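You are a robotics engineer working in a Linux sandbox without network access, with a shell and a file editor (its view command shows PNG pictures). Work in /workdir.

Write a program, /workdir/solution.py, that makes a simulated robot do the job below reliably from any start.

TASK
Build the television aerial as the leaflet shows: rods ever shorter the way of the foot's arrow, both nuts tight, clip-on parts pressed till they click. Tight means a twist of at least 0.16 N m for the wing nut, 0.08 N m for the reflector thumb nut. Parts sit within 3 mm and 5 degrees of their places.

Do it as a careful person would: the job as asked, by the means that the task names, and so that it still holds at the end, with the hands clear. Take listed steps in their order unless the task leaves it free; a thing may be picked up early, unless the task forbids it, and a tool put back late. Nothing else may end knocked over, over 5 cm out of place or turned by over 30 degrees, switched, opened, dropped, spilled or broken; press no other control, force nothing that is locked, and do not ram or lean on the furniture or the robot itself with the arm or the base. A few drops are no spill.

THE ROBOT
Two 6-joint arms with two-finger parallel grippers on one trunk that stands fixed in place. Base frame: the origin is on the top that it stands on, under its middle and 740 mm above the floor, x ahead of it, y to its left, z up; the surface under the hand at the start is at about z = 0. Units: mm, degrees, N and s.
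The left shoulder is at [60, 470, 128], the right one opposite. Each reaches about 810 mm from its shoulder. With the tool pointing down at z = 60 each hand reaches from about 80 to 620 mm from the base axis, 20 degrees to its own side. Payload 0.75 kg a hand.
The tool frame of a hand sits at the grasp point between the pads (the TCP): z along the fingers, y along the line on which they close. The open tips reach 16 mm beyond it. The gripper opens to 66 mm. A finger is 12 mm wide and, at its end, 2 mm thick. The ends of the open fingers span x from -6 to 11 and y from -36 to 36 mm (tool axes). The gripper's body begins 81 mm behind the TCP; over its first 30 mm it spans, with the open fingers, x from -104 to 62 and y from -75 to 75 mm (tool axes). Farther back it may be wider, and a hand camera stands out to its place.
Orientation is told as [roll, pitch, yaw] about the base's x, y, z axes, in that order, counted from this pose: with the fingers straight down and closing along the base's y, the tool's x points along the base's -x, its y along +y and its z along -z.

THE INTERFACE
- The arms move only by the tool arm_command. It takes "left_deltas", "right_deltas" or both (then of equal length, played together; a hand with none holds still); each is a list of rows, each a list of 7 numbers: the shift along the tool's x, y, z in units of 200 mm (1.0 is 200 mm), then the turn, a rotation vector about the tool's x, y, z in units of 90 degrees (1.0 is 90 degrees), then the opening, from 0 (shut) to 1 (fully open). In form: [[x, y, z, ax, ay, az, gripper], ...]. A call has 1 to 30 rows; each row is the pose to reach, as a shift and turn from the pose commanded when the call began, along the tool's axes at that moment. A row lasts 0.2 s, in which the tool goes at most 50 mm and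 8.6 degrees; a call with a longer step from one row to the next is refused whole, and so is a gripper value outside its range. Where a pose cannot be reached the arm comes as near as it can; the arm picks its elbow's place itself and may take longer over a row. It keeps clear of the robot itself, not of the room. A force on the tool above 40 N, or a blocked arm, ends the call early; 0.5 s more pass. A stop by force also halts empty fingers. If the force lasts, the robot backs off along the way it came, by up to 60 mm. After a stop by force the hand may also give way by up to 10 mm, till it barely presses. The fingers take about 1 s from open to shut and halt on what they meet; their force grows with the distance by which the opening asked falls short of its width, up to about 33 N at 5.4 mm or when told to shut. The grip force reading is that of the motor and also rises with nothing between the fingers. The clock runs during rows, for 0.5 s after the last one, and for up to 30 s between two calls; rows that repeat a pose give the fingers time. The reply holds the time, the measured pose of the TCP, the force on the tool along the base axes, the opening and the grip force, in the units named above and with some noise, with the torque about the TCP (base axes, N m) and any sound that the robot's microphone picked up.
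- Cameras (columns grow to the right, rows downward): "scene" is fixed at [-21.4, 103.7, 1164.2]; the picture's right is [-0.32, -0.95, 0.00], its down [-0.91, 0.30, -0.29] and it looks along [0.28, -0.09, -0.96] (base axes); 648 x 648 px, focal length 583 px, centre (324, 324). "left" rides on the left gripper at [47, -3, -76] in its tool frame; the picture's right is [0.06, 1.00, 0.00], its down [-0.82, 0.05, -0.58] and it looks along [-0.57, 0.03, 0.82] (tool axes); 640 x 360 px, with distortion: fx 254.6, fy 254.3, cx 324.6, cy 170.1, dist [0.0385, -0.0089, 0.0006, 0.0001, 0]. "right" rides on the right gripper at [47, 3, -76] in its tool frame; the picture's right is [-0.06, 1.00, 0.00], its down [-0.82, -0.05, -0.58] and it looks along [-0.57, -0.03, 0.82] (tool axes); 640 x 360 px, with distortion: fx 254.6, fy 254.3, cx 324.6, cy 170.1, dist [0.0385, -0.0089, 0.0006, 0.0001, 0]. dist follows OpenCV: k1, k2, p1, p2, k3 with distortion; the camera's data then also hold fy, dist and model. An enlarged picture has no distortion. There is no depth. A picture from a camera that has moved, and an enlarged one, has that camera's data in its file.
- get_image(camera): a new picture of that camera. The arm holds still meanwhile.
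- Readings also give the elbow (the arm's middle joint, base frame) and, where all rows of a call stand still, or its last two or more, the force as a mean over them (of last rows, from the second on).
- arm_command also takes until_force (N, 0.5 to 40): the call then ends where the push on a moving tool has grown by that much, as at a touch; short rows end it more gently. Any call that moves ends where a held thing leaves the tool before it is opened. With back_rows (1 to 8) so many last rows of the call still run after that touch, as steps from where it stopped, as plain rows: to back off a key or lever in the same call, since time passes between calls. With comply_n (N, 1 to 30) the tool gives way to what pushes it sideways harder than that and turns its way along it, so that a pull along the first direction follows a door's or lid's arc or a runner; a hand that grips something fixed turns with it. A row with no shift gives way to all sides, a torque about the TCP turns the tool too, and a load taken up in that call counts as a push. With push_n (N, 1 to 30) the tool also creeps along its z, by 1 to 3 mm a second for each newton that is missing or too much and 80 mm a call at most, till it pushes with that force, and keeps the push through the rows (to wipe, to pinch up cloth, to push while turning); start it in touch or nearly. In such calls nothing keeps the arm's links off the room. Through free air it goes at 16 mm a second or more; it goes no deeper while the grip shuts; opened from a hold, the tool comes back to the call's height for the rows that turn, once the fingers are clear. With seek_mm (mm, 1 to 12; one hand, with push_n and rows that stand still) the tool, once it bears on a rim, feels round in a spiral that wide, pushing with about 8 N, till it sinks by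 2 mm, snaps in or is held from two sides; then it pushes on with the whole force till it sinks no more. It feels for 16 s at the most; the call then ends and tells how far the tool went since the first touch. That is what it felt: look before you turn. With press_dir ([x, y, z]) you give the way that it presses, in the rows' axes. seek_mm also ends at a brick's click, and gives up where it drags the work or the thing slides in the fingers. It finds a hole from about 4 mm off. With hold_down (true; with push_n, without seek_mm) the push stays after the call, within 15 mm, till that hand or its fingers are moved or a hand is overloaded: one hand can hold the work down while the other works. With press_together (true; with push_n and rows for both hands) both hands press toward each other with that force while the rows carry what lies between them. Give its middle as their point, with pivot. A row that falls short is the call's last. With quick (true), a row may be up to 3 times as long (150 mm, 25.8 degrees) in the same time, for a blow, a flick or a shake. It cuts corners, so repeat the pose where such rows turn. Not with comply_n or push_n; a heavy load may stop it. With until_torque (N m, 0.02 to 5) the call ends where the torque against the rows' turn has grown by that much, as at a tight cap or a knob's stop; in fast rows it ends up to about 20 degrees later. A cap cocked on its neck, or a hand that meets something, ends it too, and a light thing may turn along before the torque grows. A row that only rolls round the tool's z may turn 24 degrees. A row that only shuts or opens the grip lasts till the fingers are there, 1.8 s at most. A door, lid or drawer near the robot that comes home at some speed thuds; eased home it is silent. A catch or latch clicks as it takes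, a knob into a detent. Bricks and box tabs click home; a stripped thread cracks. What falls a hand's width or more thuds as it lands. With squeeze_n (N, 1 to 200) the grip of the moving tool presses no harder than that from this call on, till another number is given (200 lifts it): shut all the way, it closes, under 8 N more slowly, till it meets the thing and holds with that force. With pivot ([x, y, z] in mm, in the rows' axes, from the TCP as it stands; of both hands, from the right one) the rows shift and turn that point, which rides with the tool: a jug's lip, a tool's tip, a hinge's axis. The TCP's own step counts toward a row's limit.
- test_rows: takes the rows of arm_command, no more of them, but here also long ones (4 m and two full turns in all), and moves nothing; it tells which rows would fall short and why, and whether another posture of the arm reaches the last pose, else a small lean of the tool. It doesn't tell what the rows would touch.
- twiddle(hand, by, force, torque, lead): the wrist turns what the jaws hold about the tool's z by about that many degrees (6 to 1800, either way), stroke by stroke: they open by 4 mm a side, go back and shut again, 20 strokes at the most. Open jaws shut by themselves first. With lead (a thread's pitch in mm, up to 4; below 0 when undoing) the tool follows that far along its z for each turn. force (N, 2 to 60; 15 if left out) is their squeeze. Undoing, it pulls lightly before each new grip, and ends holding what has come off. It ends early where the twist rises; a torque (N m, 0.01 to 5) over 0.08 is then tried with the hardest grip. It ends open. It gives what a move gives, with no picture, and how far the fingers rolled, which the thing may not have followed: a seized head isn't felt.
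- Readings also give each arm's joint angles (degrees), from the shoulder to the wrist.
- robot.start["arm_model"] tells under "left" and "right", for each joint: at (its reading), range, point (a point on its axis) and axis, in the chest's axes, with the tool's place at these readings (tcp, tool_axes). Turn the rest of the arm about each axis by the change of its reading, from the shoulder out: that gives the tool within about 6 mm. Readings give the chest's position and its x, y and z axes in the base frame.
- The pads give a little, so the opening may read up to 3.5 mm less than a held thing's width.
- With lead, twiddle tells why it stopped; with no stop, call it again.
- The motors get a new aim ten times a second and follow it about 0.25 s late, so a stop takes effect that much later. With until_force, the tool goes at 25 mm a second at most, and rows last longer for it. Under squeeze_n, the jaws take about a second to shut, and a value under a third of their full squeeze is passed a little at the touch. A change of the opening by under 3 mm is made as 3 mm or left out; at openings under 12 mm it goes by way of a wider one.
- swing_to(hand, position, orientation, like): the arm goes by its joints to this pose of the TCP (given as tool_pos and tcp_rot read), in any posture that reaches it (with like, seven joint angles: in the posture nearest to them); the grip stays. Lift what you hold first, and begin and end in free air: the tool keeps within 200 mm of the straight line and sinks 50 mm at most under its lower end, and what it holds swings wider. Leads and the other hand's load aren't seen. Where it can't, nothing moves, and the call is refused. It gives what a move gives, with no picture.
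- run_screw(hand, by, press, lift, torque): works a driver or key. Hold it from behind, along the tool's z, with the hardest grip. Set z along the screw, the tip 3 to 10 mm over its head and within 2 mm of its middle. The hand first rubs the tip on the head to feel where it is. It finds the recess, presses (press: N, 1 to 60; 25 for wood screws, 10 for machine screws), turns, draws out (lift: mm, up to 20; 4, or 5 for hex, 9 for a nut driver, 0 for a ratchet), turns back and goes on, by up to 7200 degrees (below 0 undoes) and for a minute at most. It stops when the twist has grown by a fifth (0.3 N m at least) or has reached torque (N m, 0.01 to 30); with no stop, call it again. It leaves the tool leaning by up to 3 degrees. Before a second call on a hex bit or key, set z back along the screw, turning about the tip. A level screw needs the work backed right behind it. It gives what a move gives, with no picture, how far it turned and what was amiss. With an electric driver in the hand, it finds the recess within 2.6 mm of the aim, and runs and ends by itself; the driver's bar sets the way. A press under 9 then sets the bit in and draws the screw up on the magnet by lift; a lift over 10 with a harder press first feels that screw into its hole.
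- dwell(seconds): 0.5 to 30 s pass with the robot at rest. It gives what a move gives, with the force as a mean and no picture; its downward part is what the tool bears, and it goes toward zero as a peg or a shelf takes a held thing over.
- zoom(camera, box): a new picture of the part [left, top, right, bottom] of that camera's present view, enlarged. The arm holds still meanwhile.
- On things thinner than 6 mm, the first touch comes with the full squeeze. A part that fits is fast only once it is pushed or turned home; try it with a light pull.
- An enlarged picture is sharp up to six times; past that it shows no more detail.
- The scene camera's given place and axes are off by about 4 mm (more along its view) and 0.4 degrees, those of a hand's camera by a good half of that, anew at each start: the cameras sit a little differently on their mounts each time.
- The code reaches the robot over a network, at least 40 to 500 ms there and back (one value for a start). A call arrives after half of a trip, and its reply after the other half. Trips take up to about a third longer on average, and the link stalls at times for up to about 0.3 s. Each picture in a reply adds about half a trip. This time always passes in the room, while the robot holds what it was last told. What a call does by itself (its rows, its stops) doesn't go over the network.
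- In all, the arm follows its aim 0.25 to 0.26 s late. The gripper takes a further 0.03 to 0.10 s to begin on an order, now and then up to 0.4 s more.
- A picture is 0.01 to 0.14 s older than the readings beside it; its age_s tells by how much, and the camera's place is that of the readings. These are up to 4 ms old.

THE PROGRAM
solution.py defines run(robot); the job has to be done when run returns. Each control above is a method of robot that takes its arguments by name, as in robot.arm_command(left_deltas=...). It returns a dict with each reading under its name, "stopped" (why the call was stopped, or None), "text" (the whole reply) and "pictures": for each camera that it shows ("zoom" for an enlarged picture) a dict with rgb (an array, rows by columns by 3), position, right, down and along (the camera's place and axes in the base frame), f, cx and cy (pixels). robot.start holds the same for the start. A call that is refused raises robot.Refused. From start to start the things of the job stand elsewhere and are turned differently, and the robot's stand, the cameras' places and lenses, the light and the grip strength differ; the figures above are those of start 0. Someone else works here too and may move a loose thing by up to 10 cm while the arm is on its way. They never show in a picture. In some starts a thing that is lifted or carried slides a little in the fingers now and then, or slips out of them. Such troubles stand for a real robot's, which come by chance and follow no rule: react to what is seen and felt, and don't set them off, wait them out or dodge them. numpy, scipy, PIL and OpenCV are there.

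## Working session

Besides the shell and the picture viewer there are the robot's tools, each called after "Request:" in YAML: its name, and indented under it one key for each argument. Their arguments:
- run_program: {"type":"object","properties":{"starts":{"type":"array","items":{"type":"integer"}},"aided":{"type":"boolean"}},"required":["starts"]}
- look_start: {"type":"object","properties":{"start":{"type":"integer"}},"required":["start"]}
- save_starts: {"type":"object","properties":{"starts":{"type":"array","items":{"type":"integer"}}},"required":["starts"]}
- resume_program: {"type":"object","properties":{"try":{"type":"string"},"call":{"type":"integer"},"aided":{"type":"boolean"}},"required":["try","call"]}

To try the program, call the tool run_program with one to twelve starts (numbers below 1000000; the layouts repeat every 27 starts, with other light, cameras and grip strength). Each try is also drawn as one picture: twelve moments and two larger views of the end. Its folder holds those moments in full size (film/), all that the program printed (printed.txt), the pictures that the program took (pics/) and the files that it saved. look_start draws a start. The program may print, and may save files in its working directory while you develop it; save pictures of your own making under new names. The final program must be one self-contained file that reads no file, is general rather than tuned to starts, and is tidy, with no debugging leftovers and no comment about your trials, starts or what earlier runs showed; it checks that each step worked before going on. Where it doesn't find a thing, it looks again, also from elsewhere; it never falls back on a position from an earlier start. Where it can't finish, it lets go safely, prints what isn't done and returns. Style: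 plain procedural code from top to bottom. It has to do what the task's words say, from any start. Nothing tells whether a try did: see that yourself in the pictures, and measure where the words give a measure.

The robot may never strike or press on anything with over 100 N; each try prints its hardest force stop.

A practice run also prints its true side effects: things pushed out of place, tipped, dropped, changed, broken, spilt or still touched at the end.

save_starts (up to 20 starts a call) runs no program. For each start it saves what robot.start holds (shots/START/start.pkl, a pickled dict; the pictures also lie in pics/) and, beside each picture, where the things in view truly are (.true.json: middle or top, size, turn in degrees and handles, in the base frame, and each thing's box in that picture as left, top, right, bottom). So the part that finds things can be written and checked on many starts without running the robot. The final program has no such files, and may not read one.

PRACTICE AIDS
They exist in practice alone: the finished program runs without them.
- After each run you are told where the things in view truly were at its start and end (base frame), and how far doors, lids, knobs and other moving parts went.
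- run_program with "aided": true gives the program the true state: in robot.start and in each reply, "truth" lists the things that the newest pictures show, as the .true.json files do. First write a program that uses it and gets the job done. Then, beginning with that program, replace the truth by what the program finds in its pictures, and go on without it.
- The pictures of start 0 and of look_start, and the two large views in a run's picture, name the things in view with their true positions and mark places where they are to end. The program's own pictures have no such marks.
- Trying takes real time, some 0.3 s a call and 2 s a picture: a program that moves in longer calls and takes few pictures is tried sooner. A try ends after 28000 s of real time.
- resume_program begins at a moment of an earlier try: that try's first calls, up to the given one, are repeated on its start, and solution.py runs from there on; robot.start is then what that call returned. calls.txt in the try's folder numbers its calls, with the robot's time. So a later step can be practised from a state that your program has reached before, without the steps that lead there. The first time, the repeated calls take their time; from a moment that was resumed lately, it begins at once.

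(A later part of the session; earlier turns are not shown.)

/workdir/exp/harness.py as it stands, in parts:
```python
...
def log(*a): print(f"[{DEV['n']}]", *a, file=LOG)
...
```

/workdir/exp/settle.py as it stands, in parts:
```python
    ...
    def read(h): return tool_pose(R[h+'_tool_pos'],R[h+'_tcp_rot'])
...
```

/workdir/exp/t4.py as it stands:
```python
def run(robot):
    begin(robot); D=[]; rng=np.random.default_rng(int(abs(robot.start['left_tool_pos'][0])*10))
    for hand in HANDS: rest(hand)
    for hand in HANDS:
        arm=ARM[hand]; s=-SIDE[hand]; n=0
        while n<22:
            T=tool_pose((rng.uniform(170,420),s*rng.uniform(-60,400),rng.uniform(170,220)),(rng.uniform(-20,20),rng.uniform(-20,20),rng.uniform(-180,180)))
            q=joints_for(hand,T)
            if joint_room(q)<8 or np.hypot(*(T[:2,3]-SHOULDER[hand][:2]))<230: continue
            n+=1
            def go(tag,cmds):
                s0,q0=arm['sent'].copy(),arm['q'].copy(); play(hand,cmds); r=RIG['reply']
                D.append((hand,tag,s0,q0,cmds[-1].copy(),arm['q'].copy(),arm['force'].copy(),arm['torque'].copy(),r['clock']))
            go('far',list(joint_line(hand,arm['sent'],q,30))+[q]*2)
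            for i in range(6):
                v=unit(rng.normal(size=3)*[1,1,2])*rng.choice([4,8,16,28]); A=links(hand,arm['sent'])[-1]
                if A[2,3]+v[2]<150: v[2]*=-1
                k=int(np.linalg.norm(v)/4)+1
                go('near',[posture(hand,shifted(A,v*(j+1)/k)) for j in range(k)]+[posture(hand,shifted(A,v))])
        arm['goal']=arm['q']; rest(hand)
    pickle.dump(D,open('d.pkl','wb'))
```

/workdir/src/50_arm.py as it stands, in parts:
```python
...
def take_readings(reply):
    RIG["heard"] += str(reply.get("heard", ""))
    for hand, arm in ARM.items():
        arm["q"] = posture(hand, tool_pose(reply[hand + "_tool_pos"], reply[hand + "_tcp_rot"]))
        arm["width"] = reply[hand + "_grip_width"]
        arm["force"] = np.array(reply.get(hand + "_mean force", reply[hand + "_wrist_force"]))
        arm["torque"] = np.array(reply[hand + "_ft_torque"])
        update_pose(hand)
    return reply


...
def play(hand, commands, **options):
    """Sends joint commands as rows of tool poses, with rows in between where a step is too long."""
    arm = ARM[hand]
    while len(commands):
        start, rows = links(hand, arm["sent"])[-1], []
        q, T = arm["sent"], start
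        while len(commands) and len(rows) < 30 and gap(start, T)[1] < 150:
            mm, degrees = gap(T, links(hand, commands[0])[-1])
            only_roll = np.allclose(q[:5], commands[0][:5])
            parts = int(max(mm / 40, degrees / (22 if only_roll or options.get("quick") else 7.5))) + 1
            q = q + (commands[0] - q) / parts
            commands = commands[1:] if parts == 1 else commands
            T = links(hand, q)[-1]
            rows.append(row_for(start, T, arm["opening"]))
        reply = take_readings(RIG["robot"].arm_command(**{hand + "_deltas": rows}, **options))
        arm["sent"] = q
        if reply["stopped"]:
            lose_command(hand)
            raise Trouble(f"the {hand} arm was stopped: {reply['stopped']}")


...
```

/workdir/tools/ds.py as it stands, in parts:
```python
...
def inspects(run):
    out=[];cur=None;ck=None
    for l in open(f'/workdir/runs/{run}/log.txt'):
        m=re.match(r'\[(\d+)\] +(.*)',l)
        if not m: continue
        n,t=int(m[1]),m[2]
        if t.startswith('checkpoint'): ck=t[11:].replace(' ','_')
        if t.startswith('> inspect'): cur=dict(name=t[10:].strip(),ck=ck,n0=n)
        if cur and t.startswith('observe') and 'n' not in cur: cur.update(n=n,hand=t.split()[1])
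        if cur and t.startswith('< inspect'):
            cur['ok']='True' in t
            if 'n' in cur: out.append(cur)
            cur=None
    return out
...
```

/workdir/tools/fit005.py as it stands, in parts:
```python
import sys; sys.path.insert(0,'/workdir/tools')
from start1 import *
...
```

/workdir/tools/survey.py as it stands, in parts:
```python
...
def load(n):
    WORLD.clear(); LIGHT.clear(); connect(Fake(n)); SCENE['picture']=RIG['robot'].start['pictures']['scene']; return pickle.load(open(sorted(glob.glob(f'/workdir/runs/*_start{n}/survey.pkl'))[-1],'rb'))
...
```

```bash
cd /workdir; cat tools/lg.sh; for s in 13 4; do echo == $s; grep -n "wing nut" runs/042_start$s/log.txt | grep -E "plan|FAILED|recognise|observe" | cut -c1-260 | head -40; done
```

```text
#!/bin/bash
# lg.sh run from [to]: compact log
awk -v a=${2:-0} -v b=${3:-999999} '{ if (match($0,/^\[[0-9]+\]/)) n=substr($0,2,RLENGTH-2)+0; if (n>=a && n<=b) print }' /workdir/runs/$1/log.txt | grep -v "${X:-test_rows}" | grep -v "! [a-z_]* {.stops so far" | sed -E 's/(board|leaflet|tray):[0-9.x]+ //g; s/ +/ /g' | cut -c1-${W:-170}
== 13
103:[241]   observe Q0.83  right d[ 0.01 -0.44  0.48]/0.2 wing nut:0.83x576 moved [-1.06 -0.5  -1.51]/2.7
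104:[241]   recognise wing nut {'score': 1.12, 'support': 0.89, 'colour': 0.83, 'shown': 1.0} off [2.1 3.4]
105:[241]   observe Q0.83  right d[ 0.   -0.   -0.01]/0.0 wing nut:0.83x576 moved [-0.07  0.03 -0.12]/0.6
107:[242] > plan wing nut True
136:[283]   observe Q0.89  right d[ 0.34 -0.43  0.05]/0.3 wing nut:0.89x428 moved [1.78 0.71 0.12]/0.7
139:[291]   observe Q0.80  right d[-0.13  0.07  0.4 ]/0.1 wing nut:0.80x256 
145:[307]   observe Q0.84  left d[-0.91 -0.66  0.69]/0.3 wing nut:0.84x460 moved [-1.28 -1.94 -2.22]/8.1
146:[307]   recognise wing nut {'score': 1.07, 'support': 0.75, 'colour': 0.9, 'shown': 1.0} off [3.9 9.1]
147:[307]   observe Q0.87  left d[-0.06 -0.07  0.14]/0.0 wing nut:0.87x434 moved [ 1.25  0.41 -3.04]/5.6
150:[308] > plan wing nut True
153:[323]   observe Q0.84  left d[ 0.76  0.65 -1.25]/0.3 wing nut:0.84x378 moved [-1.2   0.16  1.83]/1.0
158:[327] FAILED wing nut the wing nut is not in the fingers
165:[344]   observe Q0.90  right d[-0.16 -0.18 -0.5 ]/0.3 wing nut:0.90x270 moved [ 0.92  0.04 -3.69]/7.6
166:[344]   recognise wing nut {'score': 1.15, 'support': 0.81, 'colour': 0.92, 'shown': 1.0} off [ 2.  10.1]
167:[344]   observe Q0.88  right d[-0.04 -0.01  0.14]/0.0 wing nut:0.88x456 moved [ 0.83  0.28 -1.88]/1.5
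169:[345] > plan wing nut True
181:[364]   observe Q0.86  left d[-0.39  0.01  0.08]/0.1 wing nut:0.86x526 moved [-1.02  0.25  0.62]/3.3
186:[369] FAILED wing nut the wing nut is not in the fingers
193:[385]   observe Q0.86  right d[-0.25 -0.21 -0.29]/0.3 wing nut:0.86x380 moved [ 1.36 -2.92 -2.74]/4.6
194:[385]   recognise wing nut {'score': 1.16, 'support': 0.85, 'colour': 0.92, 'shown': 1.0} off [3.4 3.6]
195:[385]   observe Q0.89  right d[ 0.01 -0.09  0.06]/0.0 wing nut:0.89x458 moved [ 1.03  0.25 -2.2 ]/2.0
197:[386] > plan wing nut True
209:[405]   observe Q0.87  left d[-0.51  0.01 -0.01]/0.1 wing nut:0.87x532 moved [-0.99  0.18  1.  ]/2.8
214:[409] FAILED wing nut the wing nut is not in the fingers
221:[425]   observe Q0.85  right d[-0.36 -0.4  -0.29]/0.3 wing nut:0.85x366 moved [ 1.32 -1.73 -2.14]/3.7
222:[425]   recognise wing nut {'score': 1.14, 'support': 0.75, 'colour': 0.92, 'shown': 1.0} off [2.2 4.2]
223:[425]   observe Q0.86  right d[ 0.   -0.06  0.1 ]/0.0 wing nut:0.86x458 moved [ 0.91  0.26 -2.  ]/1.4
225:[426] > plan wing nut True
237:[445]   observe Q0.93  left d[-0.54 -0.29 -0.27]/0.1 wing nut:0.93x422 moved [-0.09 -0.4   0.16]/4.3
242:[449] FAILED wing nut the wing nut is not in the fingers
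249:[465]   observe Q0.90  right d[-0.19 -0.32  0.05]/0.3 wing nut:0.90x324 moved [ 1.4  -0.06 -4.33]/4.1
250:[465]   recognise wing nut {'score': 1.17, 'support': 0.85, 'colour': 0.92, 'shown': 1.0} off [1.2 5.4]
251:[465]   observe Q0.88  right d[ 0.03 -0.02 -0.06]/0.0 wing nut:0.88x454 moved [ 0.89  0.3  -1.91]/1.1
253:[466] > plan wing nut True
263:[482]   observe Q0.85  right d[-0.28  0.06 -0.32]/0.3 wing nut:0.85x532 moved [-0.75 -0.05  1.52]/2.7
268:[491] FAILED wing nut the wing nut is not in the fingers
275:[508]   observe Q0.89  right d[-0.41 -0.53 -0.04]/0.3 wing nut:0.89x386 moved [ 1.14 -1.15 -2.37]/2.3
276:[508]   recognise wing nut {'score': 1.17, 'support': 0.74, 'colour': 0.92, 'shown': 1.0} off [1.6 4. ]
277:[508]   observe Q0.85  right d[-0.01 -0.03  0.11]/0.0 wing nut:0.85x454 moved [ 0.82  0.26 -1.83]/1.2
279:[509] > plan wing nut True
== 4
100:[214]   observe Q0.82  right d[-0.19  1.67 -0.43]/0.5 wing nut:0.82x580 moved [ 2.18  0.02 -1.09]/15.2
101:[214]   recognise wing nut {'score': 1.11, 'support': 0.9, 'colour': 0.75, 'shown': 1.0} off [ 2.4 15.4]
102:[214]   observe Q0.82  right d[-0.01  0.04 -0.07]/0.0 wing nut:0.82x576 moved [ 0.03 -0.03 -0.12]/0.3
108:[219] > plan wing nut True
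111:[228]   observe Q0.95  right d[-0.58 -1.22  0.22]/0.3 wing nut:0.95x484 moved [-0.15  0.01 -1.18]/2.2
116:[237] FAILED wing nut the wing nut is not in the fingers
123:[258]   observe Q0.75  right d[-0.83  2.09 -0.33]/0.4 wing nut:0.75x436 moved [ 0.16 -0.8  -2.39]/18.3
124:[258]   recognise wing nut {'score': 1.15, 'support': 0.92, 'colour': 0.76, 'shown': 1.0} off [ 2.  19.5]
125:[258]   observe Q0.85  right d[ 0.01  0.01 -0.08]/0.0 wing nut:0.85x548 moved [-0.16  0.31  0.74]/0.2
127:[259] > plan wing nut True
136:[280]   observe Q0.87  right d[ 0.14 -1.41 -0.74]/0.5 wing nut:0.87x536 moved [ 0.35  0.2  -0.68]/0.8
139:[287]   observe Q0.95  right d[0.62 0.17 0.19]/0.0 wing nut:0.95x220 
144:[290] FAILED wing nut the wing nut is not in the fingers
151:[310]   observe Q0.87  right d[ 0.21 -0.07  0.84]/0.0 wing nut:0.87x436 moved [-1.13 -0.19 -2.83]/5.4
152:[310]   recognise wing nut {'score': 1.08, 'support': 0.77, 'colour': 0.83, 'shown': 1.0} off [0.7 5.2]
153:[310]   observe Q0.86  right d[-0.17  0.02 -0.37]/0.0 wing nut:0.86x418 moved [-0.52  0.23 -0.98]/1.7
155:[311] > plan wing nut True
165:[328]   observe Q0.89  left d[ 0.41 -0.06 -0.64]/0.1 wing nut:0.89x428 moved [0.05 1.03 0.99]/1.5
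168:[335]   observe Q0.73  left d[0.67 0.01 0.86]/0.1 wing nut:0.73x220 
173:[345]   observe Q0.86  left d[ 0.25 -0.14 -0.52]/0.7 wing nut:0.86x464 moved [-1.51 -1.28 -0.97]/3.3
174:[345]   recognise wing nut {'score': 1.11, 'support': 0.88, 'colour': 0.83, 'shown': 1.0} off [1.9 2.7]
175:[345]   observe Q0.87  left d[ 0.01 -0.05  0.03]/0.0 wing nut:0.87x476 moved [-0.74  0.35 -1.48]/2.7
178:[346] > plan wing nut True
181:[359]   observe Q0.90  left d[-0.33  0.59 -0.86]/0.6 wing nut:0.90x428 moved [ 0.98 -0.39  0.89]/1.4
184:[366]   observe Q0.80  left d[ 0.48 -0.1   1.21]/0.1 wing nut:0.80x238 
189:[376]   observe Q0.88  left d[ 0.53 -0.22 -0.64]/0.5 wing nut:0.88x496 moved [-0.82 -1.43 -1.67]/3.9
190:[376]   recognise wing nut {'score': 1.1, 'support': 0.88, 'colour': 0.84, 'shown': 1.0} off [1.9 2.2]
191:[376]   observe Q0.88  left d[-0.04  0.08 -0.21]/0.0 wing nut:0.88x468 moved [-0.58  0.48 -1.3 ]/3.0
194:[377] > plan wing nut True
197:[390]   observe Q0.92  left d[-0.27  0.41 -0.81]/0.5 wing nut:0.92x428 moved [0.91 0.15 0.9 ]/1.1
200:[397]   observe Q0.75  left d[ 0.66 -0.08  1.21]/0.0 wing nut:0.75x232 
205:[407]   observe Q0.46 46/46/43/45 left d[ 0.93 -0.05 -0.82]/0.8 wing nut:0.46x522 moved [-1.93 -1.04 -0.69]/4.8
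206:[407]   recognise wing nut {'score': 0.78, 'support': 0.51, 'colour': 0.63, 'shown': 1.0} off [ 5.7 38.4]
207:[407]   observe Q0.75 48/40/47/75 left d[ 0.08  0.05 -0.39]/0.2 wing nut:0.75x542 moved [-1.72  0.43  0.46]/33.8
210:[408] > plan wing nut True
215:[420]   observe Q0.86  right d[-0.77  0.54 -0.26]/0.3 wing nut:0.86x494 moved [ 1.31 -0.79 -3.3 ]/3.4
218:[420] FAILED wing nut there is no room for the fingers at the wing nut
224:[436]   observe Q0.73  right d[-0.98  0.36  0.72]/0.6 wing nut:0.73x506 moved [0.49 0.48 0.88]/2.3
225:[436]   recognise wing nut {'score': 1.1, 'support': 0.79, 'colour': 0.78, 'shown': 1.0} off [2.8 2.6]
226:[436]   observe Q0.73  right d[ 0.01 -0.06  0.22]/0.0 wing nut:0.73x512 moved [ 0.38  0.73 -1.69]/0.4
```

```bash
cd /workdir && W=230 tools/lg.sh 042_start13 241 330; W=230 tools/lg.sh 042_start13 345 370 | grep -v "^\[3[0-9]*\] [<>] \(inspect\|take_st\)"
```

```text
[241] observe Q0.83 right d[ 0.01 -0.44 0.48]/0.2 wing nut:0.83x576 moved [-1.06 -0.5 -1.51]/2.7
[241] recognise wing nut {'score': 1.12, 'support': 0.89, 'colour': 0.83, 'shown': 1.0} off [2.1 3.4]
[241] observe Q0.83 right d[ 0. -0. -0.01]/0.0 wing nut:0.83x576 moved [-0.07 0.03 -0.12]/0.6
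[241] < inspect True
[242] > plan wing nut True
[279] < plan leg(right w14/26 at [ 178. -382. 15.] lean 10 up -0.0 out 40 q17 -> right w14/26 at [200. 8. 15.] lean 2 up 0.0 out 40 q33 last False)
[279] > pick_up wing nut right w14/26 at [ 178. -382. 15.] lean 10 up -0.0 out 40 q17
[283] observe Q0.89 right d[ 0.34 -0.43 0.05]/0.3 wing nut:0.89x428 moved [1.78 0.71 0.12]/0.7
[285] settle 1 calls, miss [-0.49 -0.01 0.29] 0.2 bias [-0.04 -0.08 0.06 -0.1 -0.11 -0.03] F [ 0.8 1.4 -2.6]
[287] settle 2 calls, miss [-1.36 0.4 -0.88] 0.2 bias [-0.04 -0.08 0.06 -0.1 -0.11 -0.03] F [ 1.2 0.8 -0.6]
[291] observe Q0.80 right d[-0.13 0.07 0.4 ]/0.1 wing nut:0.80x256 
[291] grip [ 0.26 -2.24 0.2 ] [-0.66 10.29 -4.59] width 9.9
[291] > put_down right right w14/26 at [200. 8. 15.] lean 2 up 0.0 out 40 q34
[296] > let_go right 26
[298] > inspect wing nut
[307] observe Q0.84 left d[-0.91 -0.66 0.69]/0.3 wing nut:0.84x460 moved [-1.28 -1.94 -2.22]/8.1
[307] recognise wing nut {'score': 1.07, 'support': 0.75, 'colour': 0.9, 'shown': 1.0} off [3.9 9.1]
[307] observe Q0.87 left d[-0.06 -0.07 0.14]/0.0 wing nut:0.87x434 moved [ 1.25 0.41 -3.04]/5.6
[307] < inspect True
[308] > plan wing nut True
[319] < plan leg(left w14/26 at [198. 7. 12.] lean 5 up -0.1 out 40 q32 -> left w14/26 at [200. 8. 15.] lean 8 up 0.0 out 40 q33 last False)
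[319] > pick_up wing nut left w14/26 at [198. 7. 12.] lean 5 up -0.1 out 40 q32
[323] observe Q0.84 left d[ 0.76 0.65 -1.25]/0.3 wing nut:0.84x378 moved [-1.2 0.16 1.83]/1.0
[325] settle 1 calls, miss [ 0.99 -0.21 -1.34] 0.1 bias [-0.02 0.05 0.09 0.07 -0.06 -0. ] F [ 1.9 -2.3 0. ]
[326] settle 1 calls, miss [-0.35 0.43 -1. ] 0.1 bias [-0.02 0.05 0.09 0.07 -0.06 -0. ] F [-1.1 2. -1.3]
[327] < pick_up TROUBLE the wing nut is not in the fingers
[327] < do_step TROUBLE the wing nut is not in the fingers
[327] FAILED wing nut the wing nut is not in the fingers
[327] checkpoint fail1
[327] > let_go left 26
[329] > do_step wing nut 1
[329] > take_stock
[345] > plan wing nut True
[356] < plan leg(left w14/26 at [197. 7. 13.] lean 6 up -0.1 out 40 q32 -> left w14/26 at [200. 8. 15.] lean 2 up 0.0 out 40 q36 last False)
[356] > pick_up wing nut left w14/26 at [197. 7. 13.] lean 6 up -0.1 out 40 q32
[364] observe Q0.86 left d[-0.39 0.01 0.08]/0.1 wing nut:0.86x526 moved [-1.02 0.25 0.62]/3.3
[366] settle 1 calls, miss [-0.89 -0.15 -0.31] 0.1 bias [ 0.01 0.04 0.07 0.04 -0.04 -0. ] F [ 0.3 -0.2 -0.5]
[368] settle 2 calls, miss [ 0.58 0.91 -0.36] 0.2 bias [ 0.01 0.04 0.07 0.04 -0.04 -0. ] F [ 0.1 -0.8 -1.7]
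[369] < pick_up TROUBLE the wing nut is not in the fingers
[369] < do_step TROUBLE the wing nut is not in the fingers
[369] FAILED wing nut the wing nut is not in the fingers
[369] checkpoint fail2
[369] > let_go left 26
```

```bash
cd /workdir && cat tools/sheet.py | head -20; ls runs/042_start13/pics | sed -n 1,3p; ls runs/042_start13/o0[23]*.jpg
```

```text
import sys,os,cv2,numpy as np
def sheet(files,out,cols=3,w=640):
    ims=[]
    for f in files:
        im=cv2.imread(f) if isinstance(f,str) else f
        im=cv2.resize(im,(w,int(im.shape[0]*w/im.shape[1])),interpolation=cv2.INTER_AREA)
        if isinstance(f,str): cv2.putText(im,os.path.basename(f)[:-4],(3,14),0,0.5,(0,255,255),1)
        ims.append(im)
    rows=[]
    for i in range(0,len(ims),cols):
        r=ims[i:i+cols]; h=max(x.shape[0] for x in r)
        R=np.zeros((h,w*cols,3),np.uint8)
        for j,x in enumerate(r): R[:x.shape[0],j*w:(j+1)*w]=x
        rows.append(R)
    cv2.imwrite(out,np.vstack(rows))
if __name__=='__main__':
    sheet(sys.argv[3:],'/workdir/pics/m.png',int(sys.argv[1]),int(sys.argv[2]))
000_left.json
000_left.png
000_right.json
runs/042_start13/o0209.jpg
runs/042_start13/o0223.jpg
runs/042_start13/o0229.jpg
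runs/042_start13/o0235.jpg
runs/042_start13/o0241.jpg
runs/042_start13/o0283.jpg
runs/042_start13/o0291.jpg
runs/042_start13/o0307.jpg
runs/042_start13/o0323.jpg
runs/042_start13/o0344.jpg
runs/042_start13/o0364.jpg
runs/042_start13/o0385.jpg
```

```bash
cd /workdir && cat > tools/tape.py <<'E'
import pickle
def tape(run):
    f=open(f'/workdir/runs/{run}/tape.pkl','rb'); out=[]
    while True:
        try: out.append(pickle.load(f))
        except EOFError: return out
def replies(run): return {t[1]:(t[2],t[3]) for t in tape(run) if t[0]=='reply'}
E
cat > /tmp/a.py <<'E'
import sys,re; sys.path.insert(0,'/workdir/tools')
from tape import *
for s in (4,6,10,13,17):
    run=f'042_start{s}'; R=replies(run); lines=open(f'/workdir/runs/{run}/log.txt').read().splitlines()
    hold=None
    for l in lines:
        n=int(re.match(r'\[(\d+)\]',l).group(1)) if l[0]=='[' else 0
        if '> pick_up wing nut' in l: hold=l; hand=l.split()[5]; n0=n
        if hold and ('FAILED wing' in l or '> put_down' in l or '> lower_into' in l):
            ws=[R[k][1][hand+'_grip_width'] for k in range(n0,n+1) if R[k][1] and hand+'_grip_width' in R[k][1] and R[k][0]=='arm_command']
            print(s,hold[:5],hold[24:],'|',ws[-4:],'|',l[l.index(']')+2:][:50]); hold=None
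E
python /tmp/a.py
```

```text
4 [224]  right w35.5/48 at [ 185. -372.   14.] lean 20 up -0.0 out 40 q20 | [47.5, 47.5, 47.7, 0.0] | FAILED wing nut the wing nut is not in the fingers
4 [276]  right w14/26 at [ 192. -380.   15.] lean 8 up -0.0 out 40 q15 | [26.0, 26.0, 9.7, 9.6] | > put_down right right w14/26 at [200.   8.  15.] 
4 [320]  left w14/26 at [198. -10.  14.] lean 5 up -0.1 out 40 q27 | [25.7, 25.7, 9.8, 9.7] | > put_down left left w14/26 at [200.   8.  15.] le
4 [355]  left w14/26 at [198.   7.  14.] lean 5 up -0.0 out 40 q31 | [25.7, 25.7, 10.2, 10.2] | > put_down left left w14/26 at [200.   8.  15.] le
4 [386]  left w14/26 at [199.   7.  14.] lean 5 up -0.1 out 40 q31 | [26.0, 26.0, 10.2, 10.1] | > put_down left left w14/26 at [200.   8.  15.] le
4 [413]  right w35.5/48 at [196.   8.  16.] lean 25 up -0.1 out 40 q25 | [65.5, 65.5, 65.5] | FAILED wing nut there is no room for the fingers a
4 [444]  left w35.5/48 at [198.   8.  13.] lean 9 up 0.0 out 40 q25 | [66.0, 66.0, 66.0, 66.0] | FAILED wing nut there is no room for the fingers a
4 [478]  left w14/26 at [197.   7.  13.] lean 6 up 0.0 out 40 q35 | [26.0, 26.0, 26.0, 9.3] | FAILED wing nut the wing nut is not in the fingers
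4 [518]  left w14/26 at [197.   6.  14.] lean 4 up -0.1 out 40 q32 | [26.0, 26.0, 9.6, 9.5] | FAILED wing nut the wing nut is not in the fingers
4 [563]  left w14/26 at [196. -44.  14.] lean 5 up -0.1 out 40 q30 | [25.5, 25.5, 9.6, 9.6] | > put_down left left w14/26 at [200.   8.  15.] le
4 [605]  left w35.5/48 at [200. -40.  15.] lean 30 up 0.0 out 40 q16 | [48.0, 48.0, 34.5, 34.5] | > put_down left left w35.5/48 at [200.   0.   8.] 
4 [635]  left w13.8/26 at [201.   1.   8.] lean 0 up 1.0 out 40 q34 | [12.8, 12.8, 12.8, 12.8] | > lower_into_place left 60 6.25
6 [226]  right w14/26 at [ 176. -375.   13.] lean 10 up -0.0 out 40 q14 | [26.0, 26.0, 9.6, 9.5] | FAILED wing nut the wing nut is not in the fingers
10 [342]  right w35.5/40 at [ 255. -355.   16.] lean 30 up -0.0 out 40 q36 | [41.1, 41.1, 33.6, 33.6] | > put_down right right w35.5/48 at [200.   0.   8.
10 [374]  left w13.8/26 at [196.  -2.   8.] lean 0 up 1.0 out 40 q36 | [12.9, 12.9, 12.9, 12.9] | > lower_into_place left -120 6.25
10 [651]  left w14/26 at [300.  85.  14.] lean 13 up 0.1 out 40 q45 | [25.8, 25.8, 25.8, 8.4] | FAILED wing nut the wing nut is not in the fingers
10 [689]  right w14/26 at [303.  89.  14.] lean 16 up 0.3 out 40 q19 | [26.1, 26.1, 26.1, 8.7] | FAILED wing nut the wing nut is not in the fingers
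10 [838]  left w14/26 at [304.  92.  14.] lean 25 up 0.3 out 40 q44 | [25.5, 25.5, 25.5, 8.7] | FAILED wing nut the wing nut is not in the fingers
10 [989]  right w14/26 at [305.  93.  15.] lean 29 up 0.3 out 40 q17 | [25.5, 25.5, 25.5, 9.3] | FAILED wing nut the wing nut is not in the fingers
10 [1292 t left w14/26 at [304.  91.  13.] lean 34 up 0.5 out 40 q37 | [25.5, 25.5, 9.6, 9.6] | > put_down left left w14/26 at [198.  -7.  14.] le
10 [1328 t left w14/26 at [202.  -3.  13.] lean 4 up -0.0 out 40 q38 | [25.5, 25.5, 9.9, 9.9] | > put_down left left w14/26 at [200.   8.  15.] le
10 [1362 t left w35.5/48 at [200.   7.  15.] lean 13 up -0.0 out 40 q25 | [65.7] | FAILED wing nut there is no room for the fingers a
10 [1395 t left w35.5/48 at [200.   6.  14.] lean 10 up -0.0 out 40 q26 | [47.7, 47.7, 33.6, 33.6] | > put_down left left w35.5/48 at [200. 120.   8.] 
10 [1428 t left w13.8/26 at [195. 120.   8.] lean 0 up 1.0 out 40 q43 | [12.9, 12.9, 12.9, 12.9] | > lower_into_place left 150 6.25
13 [279]  right w14/26 at [ 178. -382.   15.] lean 10 up -0.0 out 40 q17 | [26.0, 26.0, 9.9, 9.9] | > put_down right right w14/26 at [200.   8.  15.] 
13 [319]  left w14/26 at [198.   7.  12.] lean 5 up -0.1 out 40 q32 | [25.6, 25.6, 25.6, 9.5] | FAILED wing nut the wing nut is not in the fingers
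13 [356]  left w14/26 at [197.   7.  13.] lean 6 up -0.1 out 40 q32 | [26.0, 26.0, 26.0, 9.5] | FAILED wing nut the wing nut is not in the fingers
13 [397]  left w14/26 at [198.   4.  13.] lean 7 up -0.1 out 40 q32 | [26.0, 26.0, 26.0, 9.1] | FAILED wing nut the wing nut is not in the fingers
13 [437]  left w14/26 at [198.   2.  13.] lean 6 up -0.1 out 40 q33 | [26.0, 26.0, 26.0, 9.1] | FAILED wing nut the wing nut is not in the fingers
13 [477]  right w14/26 at [198.   1.  13.] lean 6 up -0.1 out 40 q38 | [25.6, 25.6, 25.6, 9.1] | FAILED wing nut the wing nut is not in the fingers
13 [520]  right w14/26 at [198.   0.  13.] lean 5 up -0.0 out 40 q37 | [26.0, 26.0, 26.0, 9.5] | FAILED wing nut the wing nut is not in the fingers
13 [558]  right w14/26 at [198.  -1.  12.] lean 6 up -0.0 out 40 q37 | [25.5, 25.5, 25.5, 8.6] | FAILED wing nut the wing nut is not in the fingers
13 [596]  left w14/26 at [200.  -4.  13.] lean 4 up 0.0 out 40 q32 | [26.0, 26.0, 9.9, 9.9] | > put_down left left w14/26 at [200.   8.  15.] le
13 [638]  left w14/26 at [199.  -1.  14.] lean 4 up -0.0 out 40 q32 | [25.8, 25.8, 9.7, 9.7] | > put_down left left w14/26 at [200.   8.  15.] le
13 [674]  right w14/26 at [200.   5.  13.] lean 4 up -0.1 out 40 q37 | [26.0, 26.0, 26.0, 9.1] | FAILED wing nut the wing nut is not in the fingers
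17 [251]  right w35.5/48 at [ 191. -359.   16.] lean 12 up 0.0 out 40 q13 | [66.0] | FAILED wing nut there is no room for the fingers a
17 [566]  right w14/26 at [ 191. -357.   13.] lean 29 up 0.0 out 40 q15 | [66.0] | FAILED wing nut the right arm has not arrived
17 [629]  right w14/26 at [ 190. -357.   12.] lean 29 up -0.0 out 40 q15 | [26.0, 26.0, 26.0, 8.7] | FAILED wing nut the wing nut is not in the fingers
17 [677]  right w35.5/48 at [ 190. -356.   13.] lean 11 up 0.0 out 40 q14 | [47.8, 47.8, 32.4, 32.4] | > put_down right right w35.5/48 at [200.   8.  15.
17 [720]  left w14/26 at [202.  33.  13.] lean 6 up -0.0 out 40 q39 | [25.8, 25.8, 25.8, 9.4] | FAILED wing nut the wing nut is not in the fingers
17 [755]  left w35.5/48 at [204.  35.  14.] lean 20 up -0.0 out 40 q34 | [48.1, 48.1, 33.6, 33.6] | > put_down left left w35.5/48 at [200.   0.   8.] 
17 [1239 t left w35.5/48 at [213.  31.  18.] lean 26 up -0.6 out 40 q37 | [48.1, 48.1, 34.5, 34.5] | > put_down left left w35.5/44 at [200.  68.  15.] 
17 [1272 t left w14/26 at [199.  69.  14.] lean 5 up -0.0 out 40 q44 | [26.0, 26.0, 9.9, 9.9] | > put_down left left w14/26 at [200.   8.  15.] le
17 [1303 t left w14/26 at [199.   7.  13.] lean 4 up -0.0 out 40 q33 | [25.8, 25.8, 9.9, 9.9] | > put_down left left w14/26 at [200.   8.  15.] le
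17 [1337 t left w14/26 at [199.   6.  13.] lean 5 up -0.0 out 40 q33 | [26.0, 26.0, 9.7, 9.7] | > put_down left left w14/26 at [200.   8.  15.] le
17 [1373 t left w14/26 at [201.   7.  14.] lean 4 up -0.1 out 40 q32 | [25.5, 25.5, 9.9, 9.7] | > put_down left left w14/26 at [200.   8.  15.] le
17 [1404 t left w14/26 at [202.  -0.  14.] lean 5 up -0.0 out 40 q31 | [25.8, 25.8, 10.1, 9.9] | > put_down left left w14/26 at [200.   8.  15.] le
17 [1435 t left w14/26 at [201.   7.  14.] lean 5 up -0.0 out 40 q33 | [26.0, 26.0, 26.0, 9.4] | FAILED wing nut the wing nut is not in the fingers
17 [1475 t right w35.5/48 at [202.   6.  15.] lean 31 up -0.0 out 40 q11 | [47.6, 47.6, 33.6, 33.6] | > put_down right right w35.5/48 at [200.   0.   8.
17 [1503 t left w13.8/26 at [202.  -2.   8.] lean 0 up 1.0 out 40 q34 | [12.9, 12.9, 12.9, 12.9] | > lower_into_place left 0 6.25
```

```bash
cd /workdir && python tools/sheet.py 2 800 runs/042_start13/o0283.jpg runs/042_start13/o0291.jpg runs/042_start13/o0307.jpg runs/042_start13/o0323.jpg runs/042_start13/o0344.jpg runs/042_start13/o0364.jpg
```

```text
(no output)
```

View /workdir/pics/m.png

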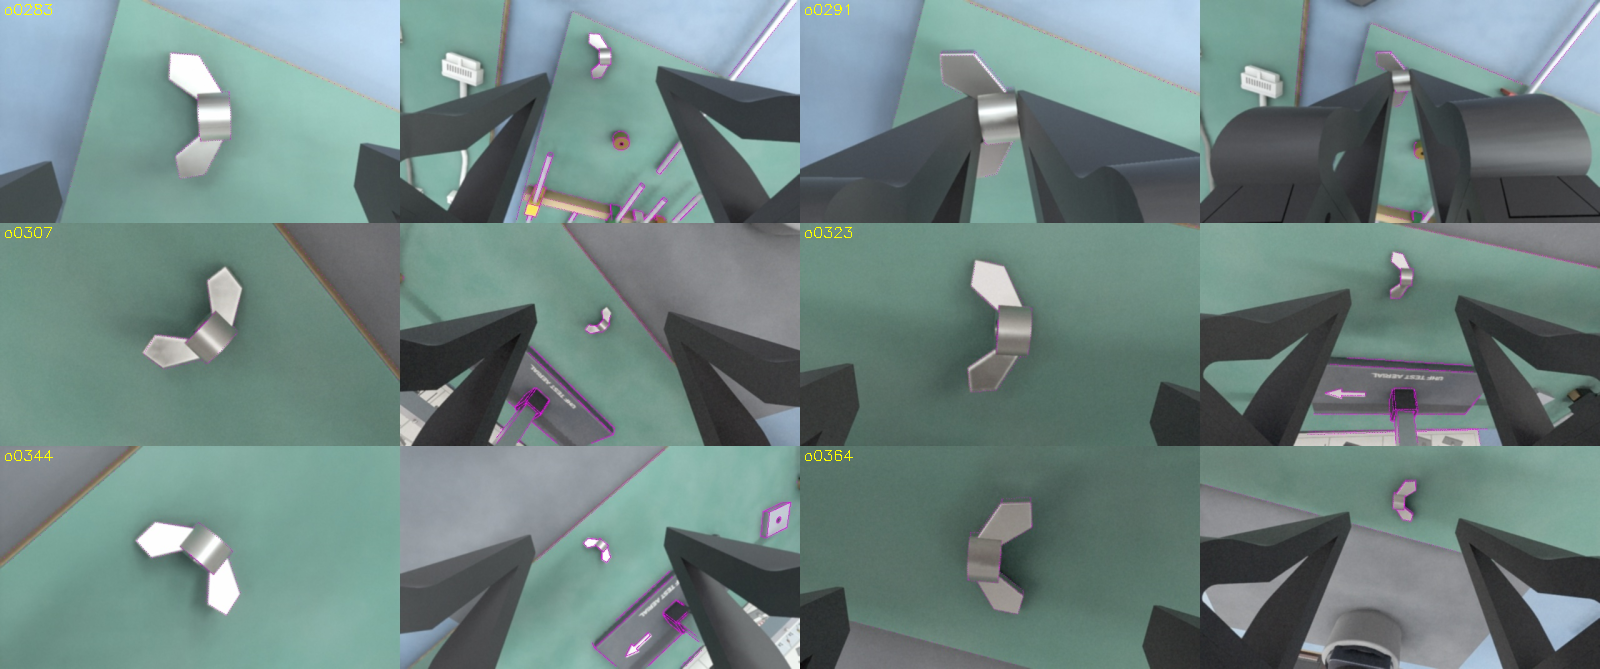

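```bash
cd /workdir && cat dims.json | tr -d '\n ' | grep -o '"\(w[0-9]\|hub\|wing\|w_\)[a-z_]*":[0-9.]*' | tr '\n' ' '; echo; W=200 tools/lg.sh 042_start10 385 660 | grep -v "settle\|checkpoint" | cut -c1-190 | head -70
```

```text
"w0x":6 "w0z":1.5 "w1x":17 "w1z":8.3 "w2x":18 "w2z":16 "w3x":11 "w3z":17 "w4x":5 "w4z":9 "hub_h":9 "hub_d":13.8 "w_hole":5.6 "wing_t":3 
[390] observe Q0.94 left d[ 0.09 -0. 0.98]/0.0 wing nut:0.94x394 
[390] grip [-1.18 0.29 1.46] [-1.08 -0.51 -0.34] width 12.9
[395] > lower_into_place left -120 6.25
[399] observe Q0.72 left d[-1.54 0. 0.99]/0.1 right d[-0.62 -1.36 1. ]/0.3 foot:0.86x1029 boom:0.73x1499 mast:0.64x1055 wing nut:0.90x499 clamp:0.86x963 
[399] grip [-1.26 0.31 1.65] [-0.69 -0.6 -0.37] width 12.9
[401] offset wing nut [0.29 0.01 5.32] [ 0.08 0.37 -0.2 ]
[405] observe Q0.81 left d[-0.14 -0.43 -0.24]/0.2 right d[-0.16 -0.14 -0.5 ]/0.1 foot:0.87x938 boom:0.76x1277 mast:0.78x855 wing nut:0.89x540 clamp:0.87x918 
[405] grip [-1.46 0.22 1.87] [-0.93 -1.66 0.04] width 12.9
[405] offset wing nut [ 0.48 -0.09 5.04] [ 0.35 -0.55 -0.72]
[405] offset wing nut [ 0.48 -0.09 5.04] [ 0.35 -0.55 -0.72]
[405] > let_go left 25.8
[411] observe Q0.73 left d[-0.06 0.89 -0.05]/0.2 right d[0.13 0.1 0.24]/0.0 foot:0.82x1232 boom:0.75x1469 mast:0.69x1010 wing nut:0.88x1106 clamp:0.86x1004 moved [-0.05 0.78 0.17]/1.2
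[411] observe Q0.74 left d[ 0.03 0.03 -0.06]/0.0 right d[ 0.05 0.08 -0.03]/0.0 foot:0.83x1232 boom:0.75x1469 mast:0.69x1013 wing nut:0.88x1106 clamp:0.86x1004 moved [ 0.01 0.06 -0.01]/0.1
[411] SEAT wing nut False [-0.51 -0.27 5.17] [ 0.11 0.49 58.88] 0.88
[411] > turn_nut wing nut 3600 180 45 200 0.36
[411] > reach_part wing nut 180
[421] observe Q0.80 left d[ 1.51 0.24 -1.05]/0.4 right d[ 0.11 0.77 -0.87]/0.3 foot:0.78x1366 boom:0.76x1286 mast:0.75x864 wing nut:0.87x1102 clamp:0.93x1018 
[423] < reach_part left
[437] ! arm_command {'heard': 'thud'}
[440] twist 0.01 0.03 -0.03 0.05 0.04 -0.01 -0.02 -0.02 pad [369.2 24.8 138.8]
[440] > let_go left 46
[442] < turn_nut 0.04
[446] observe Q0.21 21/17/19/15 left d[-0.4 0.94 0.02]/0.2 right d[ 0.38 0.69 -1.25]/0.1 foot:0.75x1462 boom:0.78x1375 mast:0.70x982 wing nut:0.25x1102 clamp:0.94x1006 moved [0.12 0.33 0.34]
[446] observe Q0.20 20/19/20/20 left d[-0.01 0.02 -0.01]/0.0 right d[-0.15 -0.1 0.11]/0.0 foot:0.74x1462 boom:0.77x1376 mast:0.75x1032 wing nut:0.26x1092 clamp:0.94x1008 moved [-1.62 -1.9 2.
[446] SEAT wing nut False [ 3.08 -2.04 7.85] [ 2.2 -7.43 -67.12] 0.26
[446] > take_stock
[458] AERIAL moved [1.3 0.8] 0.40
[469] observe Q0.28 22/28/22/28 left d[-1.01 0.36 0.81]/0.2 right d[-0.78 -0.19 0.37]/0.1 foot:0.69x726 boom:0.83x1000 mast:0.75x449 wing nut:0.28x560 clamp:0.88x486 moved [-3.51 0.54 -2.02]
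[469] observe Q0.42 42/35/41/36 left d[-0.03 -0.01 -0.04]/0.0 right d[ 0.24 -0.12 0.13]/0.0 foot:0.69x724 boom:0.87x1000 mast:0.70x533 wing nut:0.43x608 clamp:0.89x580 moved [-0.72 -0.47 0.8
[469] SEAT wing nut True [13.67 24.32 1.74] [-0.15 9.22 68.56] 0.43
[469] < do_step TROUBLE the wing nut does not sit in its place
[469] FAILED wing nut the wing nut does not sit in its place
[469] > do_step wing nut 1
[469] > take_stock
[479] AERIAL moved [1.2 0.4] 0.38
[479] > inspect wing nut
[484] observe Q0.24 20/22/18/24 left d[-0.7 -0.19 1.06]/0.2 wing nut:0.24x448 moved [-6.93 -5.01 -0.47]/19.2
[484] recognise wing nut {'score': 0.57, 'support': 0.13, 'colour': 0.78, 'shown': 0.96} off [ 15.3 118. ]
[484] observe Q0.47 16/21/16/47 left d[-0.18 -0.25 -0.01]/0.0 wing nut:0.47x218 moved [-2.42 16.14 -0.46]/8.9
[484] < inspect False
[484] > inspect wing nut
[489] observe Q0.74 63/74 left d[-0.95 -0.06 0.1 ]/0.2 wing nut:0.74x214 moved [ 6.34 -0.8 -2.18]/12.5
[489] recognise wing nut {'score': 1.04, 'support': 0.68, 'colour': 0.85, 'shown': 1.0} off [10.9 48.4]
[489] observe Q0.74 left d[ 0.04 -0. -0. ]/0.0 wing nut:0.74x496 moved [ 0.53 -0.12 -1.02]/8.4
[489] < inspect True
[489] > plan wing nut True
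[651] < plan leg(left w14/26 at [300. 85. 14.] lean 13 up 0.1 out 40 q45 -> left w14/26 at [197. -8. 17.] lean 13 up 0.1 out 40 q35 last False)
[651] > pick_up wing nut left w14/26 at [300. 85. 14.] lean 13 up 0.1 out 40 q45
[656] observe Q0.84 left d[ 0.3 0.28 -0.47]/0.3 wing nut:0.84x546 moved [-0.36 1.46 0.59]/10.6
```

```bash
cd /workdir && for s in 3 4 5 8 9 10 11 12 15 17; do echo "== $s"; grep -E "offset wing nut|SEAT wing nut|turn_nut wing|< turn_nut|heard.*(thud|crack)" runs/042_start$s/log.txt | sed -E 's/ +/ /g' | uniq | awk '/SEAT thumb|turn_nut thumb/{exit} {print}' | cut -c1-110 | grep -v "offset.*\[[-0-9. ]* \(1[0-9]\|[789]\)\.[0-9]* *\] \[" | head -9; done
```

```text
== 3
[307] offset wing nut [-0.16 -0.49 6.89] [ 0.52 0.61 -2.12]
[309] offset wing nut [ 0.18 -0.61 6.43] [0.54 0.1 0.06]
[313] offset wing nut [-0.11 -0.67 6.67] [ 0.43 1.07 -1.08]
[321] offset wing nut [ 0.51 -0.22 6.44] [ 0.51 0.03 -0.11]
[325] offset wing nut [-0.15 0.35 6.39] [ 4.82 0.05 -3.64]
[333] offset wing nut [-0.37 0.16 5.15] [0.6 0.15 0.31]
[337] offset wing nut [-0.33 -0.07 5.04] [-0.09 0.82 -0.12]
[343] SEAT wing nut False [-0.22 0.1 5.07] [ -0.04 0.38 -60.13] 0.79
[343] > turn_nut wing nut 3600 180 45 200 0.36
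== 4
[656] offset wing nut [-0.58 -0.4 5.39] [-0.09 -0.54 0.09]
[660] offset wing nut [-0.08 0.17 5.03] [ 1.18 0.9 -3.88]
[666] SEAT wing nut False [0.16 0.08 5.06] [ 0.93 1.1 55.99] 0.85
[666] > turn_nut wing nut 3600 180 45 200 0.36
[801] < turn_nut 0.46
[805] SEAT wing nut False [ 0.44 -0.12 -0.07] [-0.72 0.17 4.67] 0.85
[1121] < turn_nut 0.08
[1200] < turn_nut 0.15
== 5
[436] offset wing nut [0.14 0.15 4.74] [0.38 0.17 0.01]
[440] offset wing nut [ 0.39 -0.03 4.88] [-0.05 -0.15 -0.24]
[446] SEAT wing nut False [0.24 0.17 5.01] [ 0.23 0.04 29.59] 0.90
[446] > turn_nut wing nut 3600 180 45 200 0.36
[577] < turn_nut 0.64
[581] SEAT wing nut False [-0.04 0.15 -0.01] [ 0.29 0.08 -43.18] 0.92
[806] < turn_nut 0.11
[839] < turn_nut 0.24
== 8
[296] offset wing nut [-0.63 -0.26 5.24] [-0.37 0.59 -0.14]
[300] offset wing nut [-0.69 -0.26 5.23] [-0.81 0.34 -0.57]
[306] SEAT wing nut False [0.53 0.17 5.36] [ 0.04 0.65 -0.8 ] 0.87
[306] > turn_nut wing nut 3600 180 45 200 0.36
[439] < turn_nut 0.67
[443] SEAT wing nut False [ 0.57 0.23 -0.02] [ 0.08 0.05 -74.33] 0.94
[811] < turn_nut 0.1
[850] < turn_nut 0.32
== 9
[386] offset wing nut [-0.22 -0.44 4.78] [-0.02 -0.09 -0.03]
[390] offset wing nut [ 0.01 -0.79 4.69] [-0.42 -0.39 1.42]
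[396] SEAT wing nut False [ 0.3 -0.11 4.93] [ 0.22 0.22 -88.96] 0.85
[396] > turn_nut wing nut 3600 180 45 200 0.36
[528] < turn_nut 0.46
[532] SEAT wing nut False [ 0.45 -0.18 0.04] [ 0.09 0.07 27.85] 0.87
[773] < turn_nut 0.13
[798] < turn_nut 0.23
== 10
[401] offset wing nut [0.29 0.01 5.32] [ 0.08 0.37 -0.2 ]
[405] offset wing nut [ 0.48 -0.09 5.04] [ 0.35 -0.55 -0.72]
[411] SEAT wing nut False [-0.51 -0.27 5.17] [ 0.11 0.49 58.88] 0.88
[411] > turn_nut wing nut 3600 180 45 200 0.36
[437] ! arm_command {'heard': 'thud'}
[442] < turn_nut 0.04
[446] SEAT wing nut False [ 3.08 -2.04 7.85] [ 2.2 -7.43 -67.12] 0.26
[469] SEAT wing nut True [13.67 24.32 1.74] [-0.15 9.22 68.56] 0.43
[1451] offset wing nut [0.38 0.1 5.19] [-0.57 0.09 0.28]
== 11
[333] offset wing nut [-0.18 0.04 4.87] [ 0.14 -0.19 0.05]
[337] offset wing nut [ 0.05 -0.19 5.07] [-0.46 -0.19 0.25]
[343] SEAT wing nut False [ 0.24 -0.06 5.08] [-0.15 -0.44 60.1 ] 0.88
[343] > turn_nut wing nut 3600 180 45 200 0.36
[473] < turn_nut 0.59
[477] SEAT wing nut False [ 0.23 -0.03 -0.12] [-0.11 -0.33 -1.37] 0.87
[714] < turn_nut 0.13
[742] < turn_nut 0.26
== 12
[336] offset wing nut [0.2 0.59 6.71] [0.79 0.63 0.08]
[340] offset wing nut [0.06 1.3 6.52] [ 0.62 0.96 -0.44]
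[342] offset wing nut [0.46 1.41 6.23] [ 0.39 0.33 -0.19]
[346] offset wing nut [0.23 0.4 6.27] [ 3.77 -0.53 3.2 ]
[348] offset wing nut [-0.31 0.42 5.47] [ 0.39 0.36 -0.01]
[352] offset wing nut [-0.01 0.49 5.18] [0.49 0.44 2.25]
[358] SEAT wing nut False [0.3 0.07 5.07] [ 0.64 0.65 -87.59] 0.88
[358] > turn_nut wing nut 3600 180 45 200 0.36
[497] < turn_nut 0.38
== 15
[354] offset wing nut [-0.09 -0.51 5.38] [-0.61 -0.59 0.09]
[358] offset wing nut [ 0.18 -0.57 5.07] [ 0.49 0. -1.58]
[364] SEAT wing nut False [0.59 0.05 5.03] [-0.06 0.85 88.94] 0.83
[364] > turn_nut wing nut 3600 180 45 200 0.36
[511] < turn_nut 0.58
[515] SEAT wing nut False [ 0.64 0.14 -0.13] [-0.04 -0.5 26.79] 0.91
[824] < turn_nut 0.09
[853] < turn_nut 0.19
== 17
[1527] offset wing nut [ 0.22 -0.34 4.96] [ 0.28 -0.39 -0.19]
[1531] offset wing nut [-0.18 -0.3 5.07] [0.25 0.39 4.43]
[1537] SEAT wing nut False [-0.1 -0.31 5.18] [0.03 0.24 4.47] 0.87
[1537] > turn_nut wing nut 3600 180 45 200 0.36
[1675] < turn_nut 0.55
[1679] SEAT wing nut False [-0.16 -0.05 -0.01] [ 0.6 -0.13 -57.2 ] 0.84
[1940] < turn_nut 0.09
[1974] < turn_nut 0.28
```

```bash
cd /workdir && cat > /tmp/a.py <<'E'
import sys,re; sys.path.insert(0,'/workdir/tools')
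from tape import *
import numpy as np
R=replies('042_start10')
for k in range(420,441):
    n,r=R[k]
    if r and 'left_tool_pos' in r: print(k,n,r['left_tool_pos'],r['left_tcp_rot'],r['left_grip_width'],r['left_wrist_force'],r['left_ft_torque'][2],r.get('heard'))
E
python /tmp/a.py; python tools/sheet.py 2 800 runs/042_start10/o0411.jpg runs/042_start10/o0421.jpg
```

```text
422 arm_command [364.3, 19.3, 154.1] [-1.9, -2.0, -27.2] 45.9 [3.6, -6.6, 0.9] -0.01 None
423 arm_command [364.2, 20.4, 156.6] [-1.9, -2.2, -26.8] 45.9 [-2.1, 1.8, -2.0] 0.02 None
424 arm_command [364.0, 21.2, 157.2] [-1.9, -2.1, -26.7] 12.9 [-3.0, 4.9, -0.1] -0.02 None
425 arm_command [362.3, 19.1, 157.2] [-0.6, -3.2, -71.6] 12.9 [-1.8, 3.7, 0.8] 0.01 None
426 arm_command [359.3, 19.3, 160.9] [1.3, -3.0, -116.7] 12.3 [-3.9, 5.7, -1.5] 0.03 None
427 arm_command [357.2, 21.3, 161.3] [2.3, -1.7, -161.9] 12.0 [-4.4, 6.0, -2.7] -0.03 None
428 arm_command [357.1, 24.1, 159.4] [2.0, 0.0, 153.4] 12.0 [-4.0, 4.8, -3.0] 0.05 None
429 arm_command [357.9, 23.6, 159.4] [2.0, 0.2, 153.0] 46.2 [-1.2, 1.3, 0.4] -0.02 None
430 arm_command [362.9, 18.7, 157.3] [-1.2, -3.1, -57.4] 46.2 [1.1, -2.1, 1.1] -0.03 None
431 arm_command [364.6, 20.0, 156.7] [-2.0, -2.3, -27.3] 46.2 [3.8, -4.8, 0.6] 0.02 None
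432 arm_command [364.7, 20.7, 156.8] [-1.8, -2.3, -26.9] 12.0 [-1.5, 4.0, -0.6] 0.03 None
433 arm_command [362.1, 19.5, 157.0] [-0.6, -3.1, -71.4] 12.3 [0.1, 0.9, -0.1] 0.04 None
434 arm_command [359.9, 19.8, 155.5] [1.2, -2.8, -116.6] 12.0 [0.9, -0.4, -2.5] -0.01 None
435 arm_command [357.6, 21.5, 155.9] [2.0, -1.6, -161.5] 12.3 [4.0, -4.5, 1.0] -0.02 None
436 arm_command [357.8, 23.9, 155.4] [1.9, 0.0, 153.1] 12.3 [4.0, -6.0, 1.5] -0.02 None
437 arm_command [357.9, 24.9, 155.9] [1.7, 0.0, 153.1] 46.2 [-1.7, 4.4, -2.8] -0.02 thud
438 arm_command [363.3, 19.3, 157.1] [-1.1, -3.1, -57.4] 46.2 [3.6, -4.8, 1.3] -0.02 None
439 arm_command [364.4, 20.5, 155.4] [-2.0, -2.3, -27.2] 46.2 [-0.3, 1.5, -1.4] -0.01 None
440 arm_command [364.5, 21.2, 155.9] [-1.8, -2.2, -27.1] 3.0 [-0.4, 1.5, 0.8] -0.01 None
```

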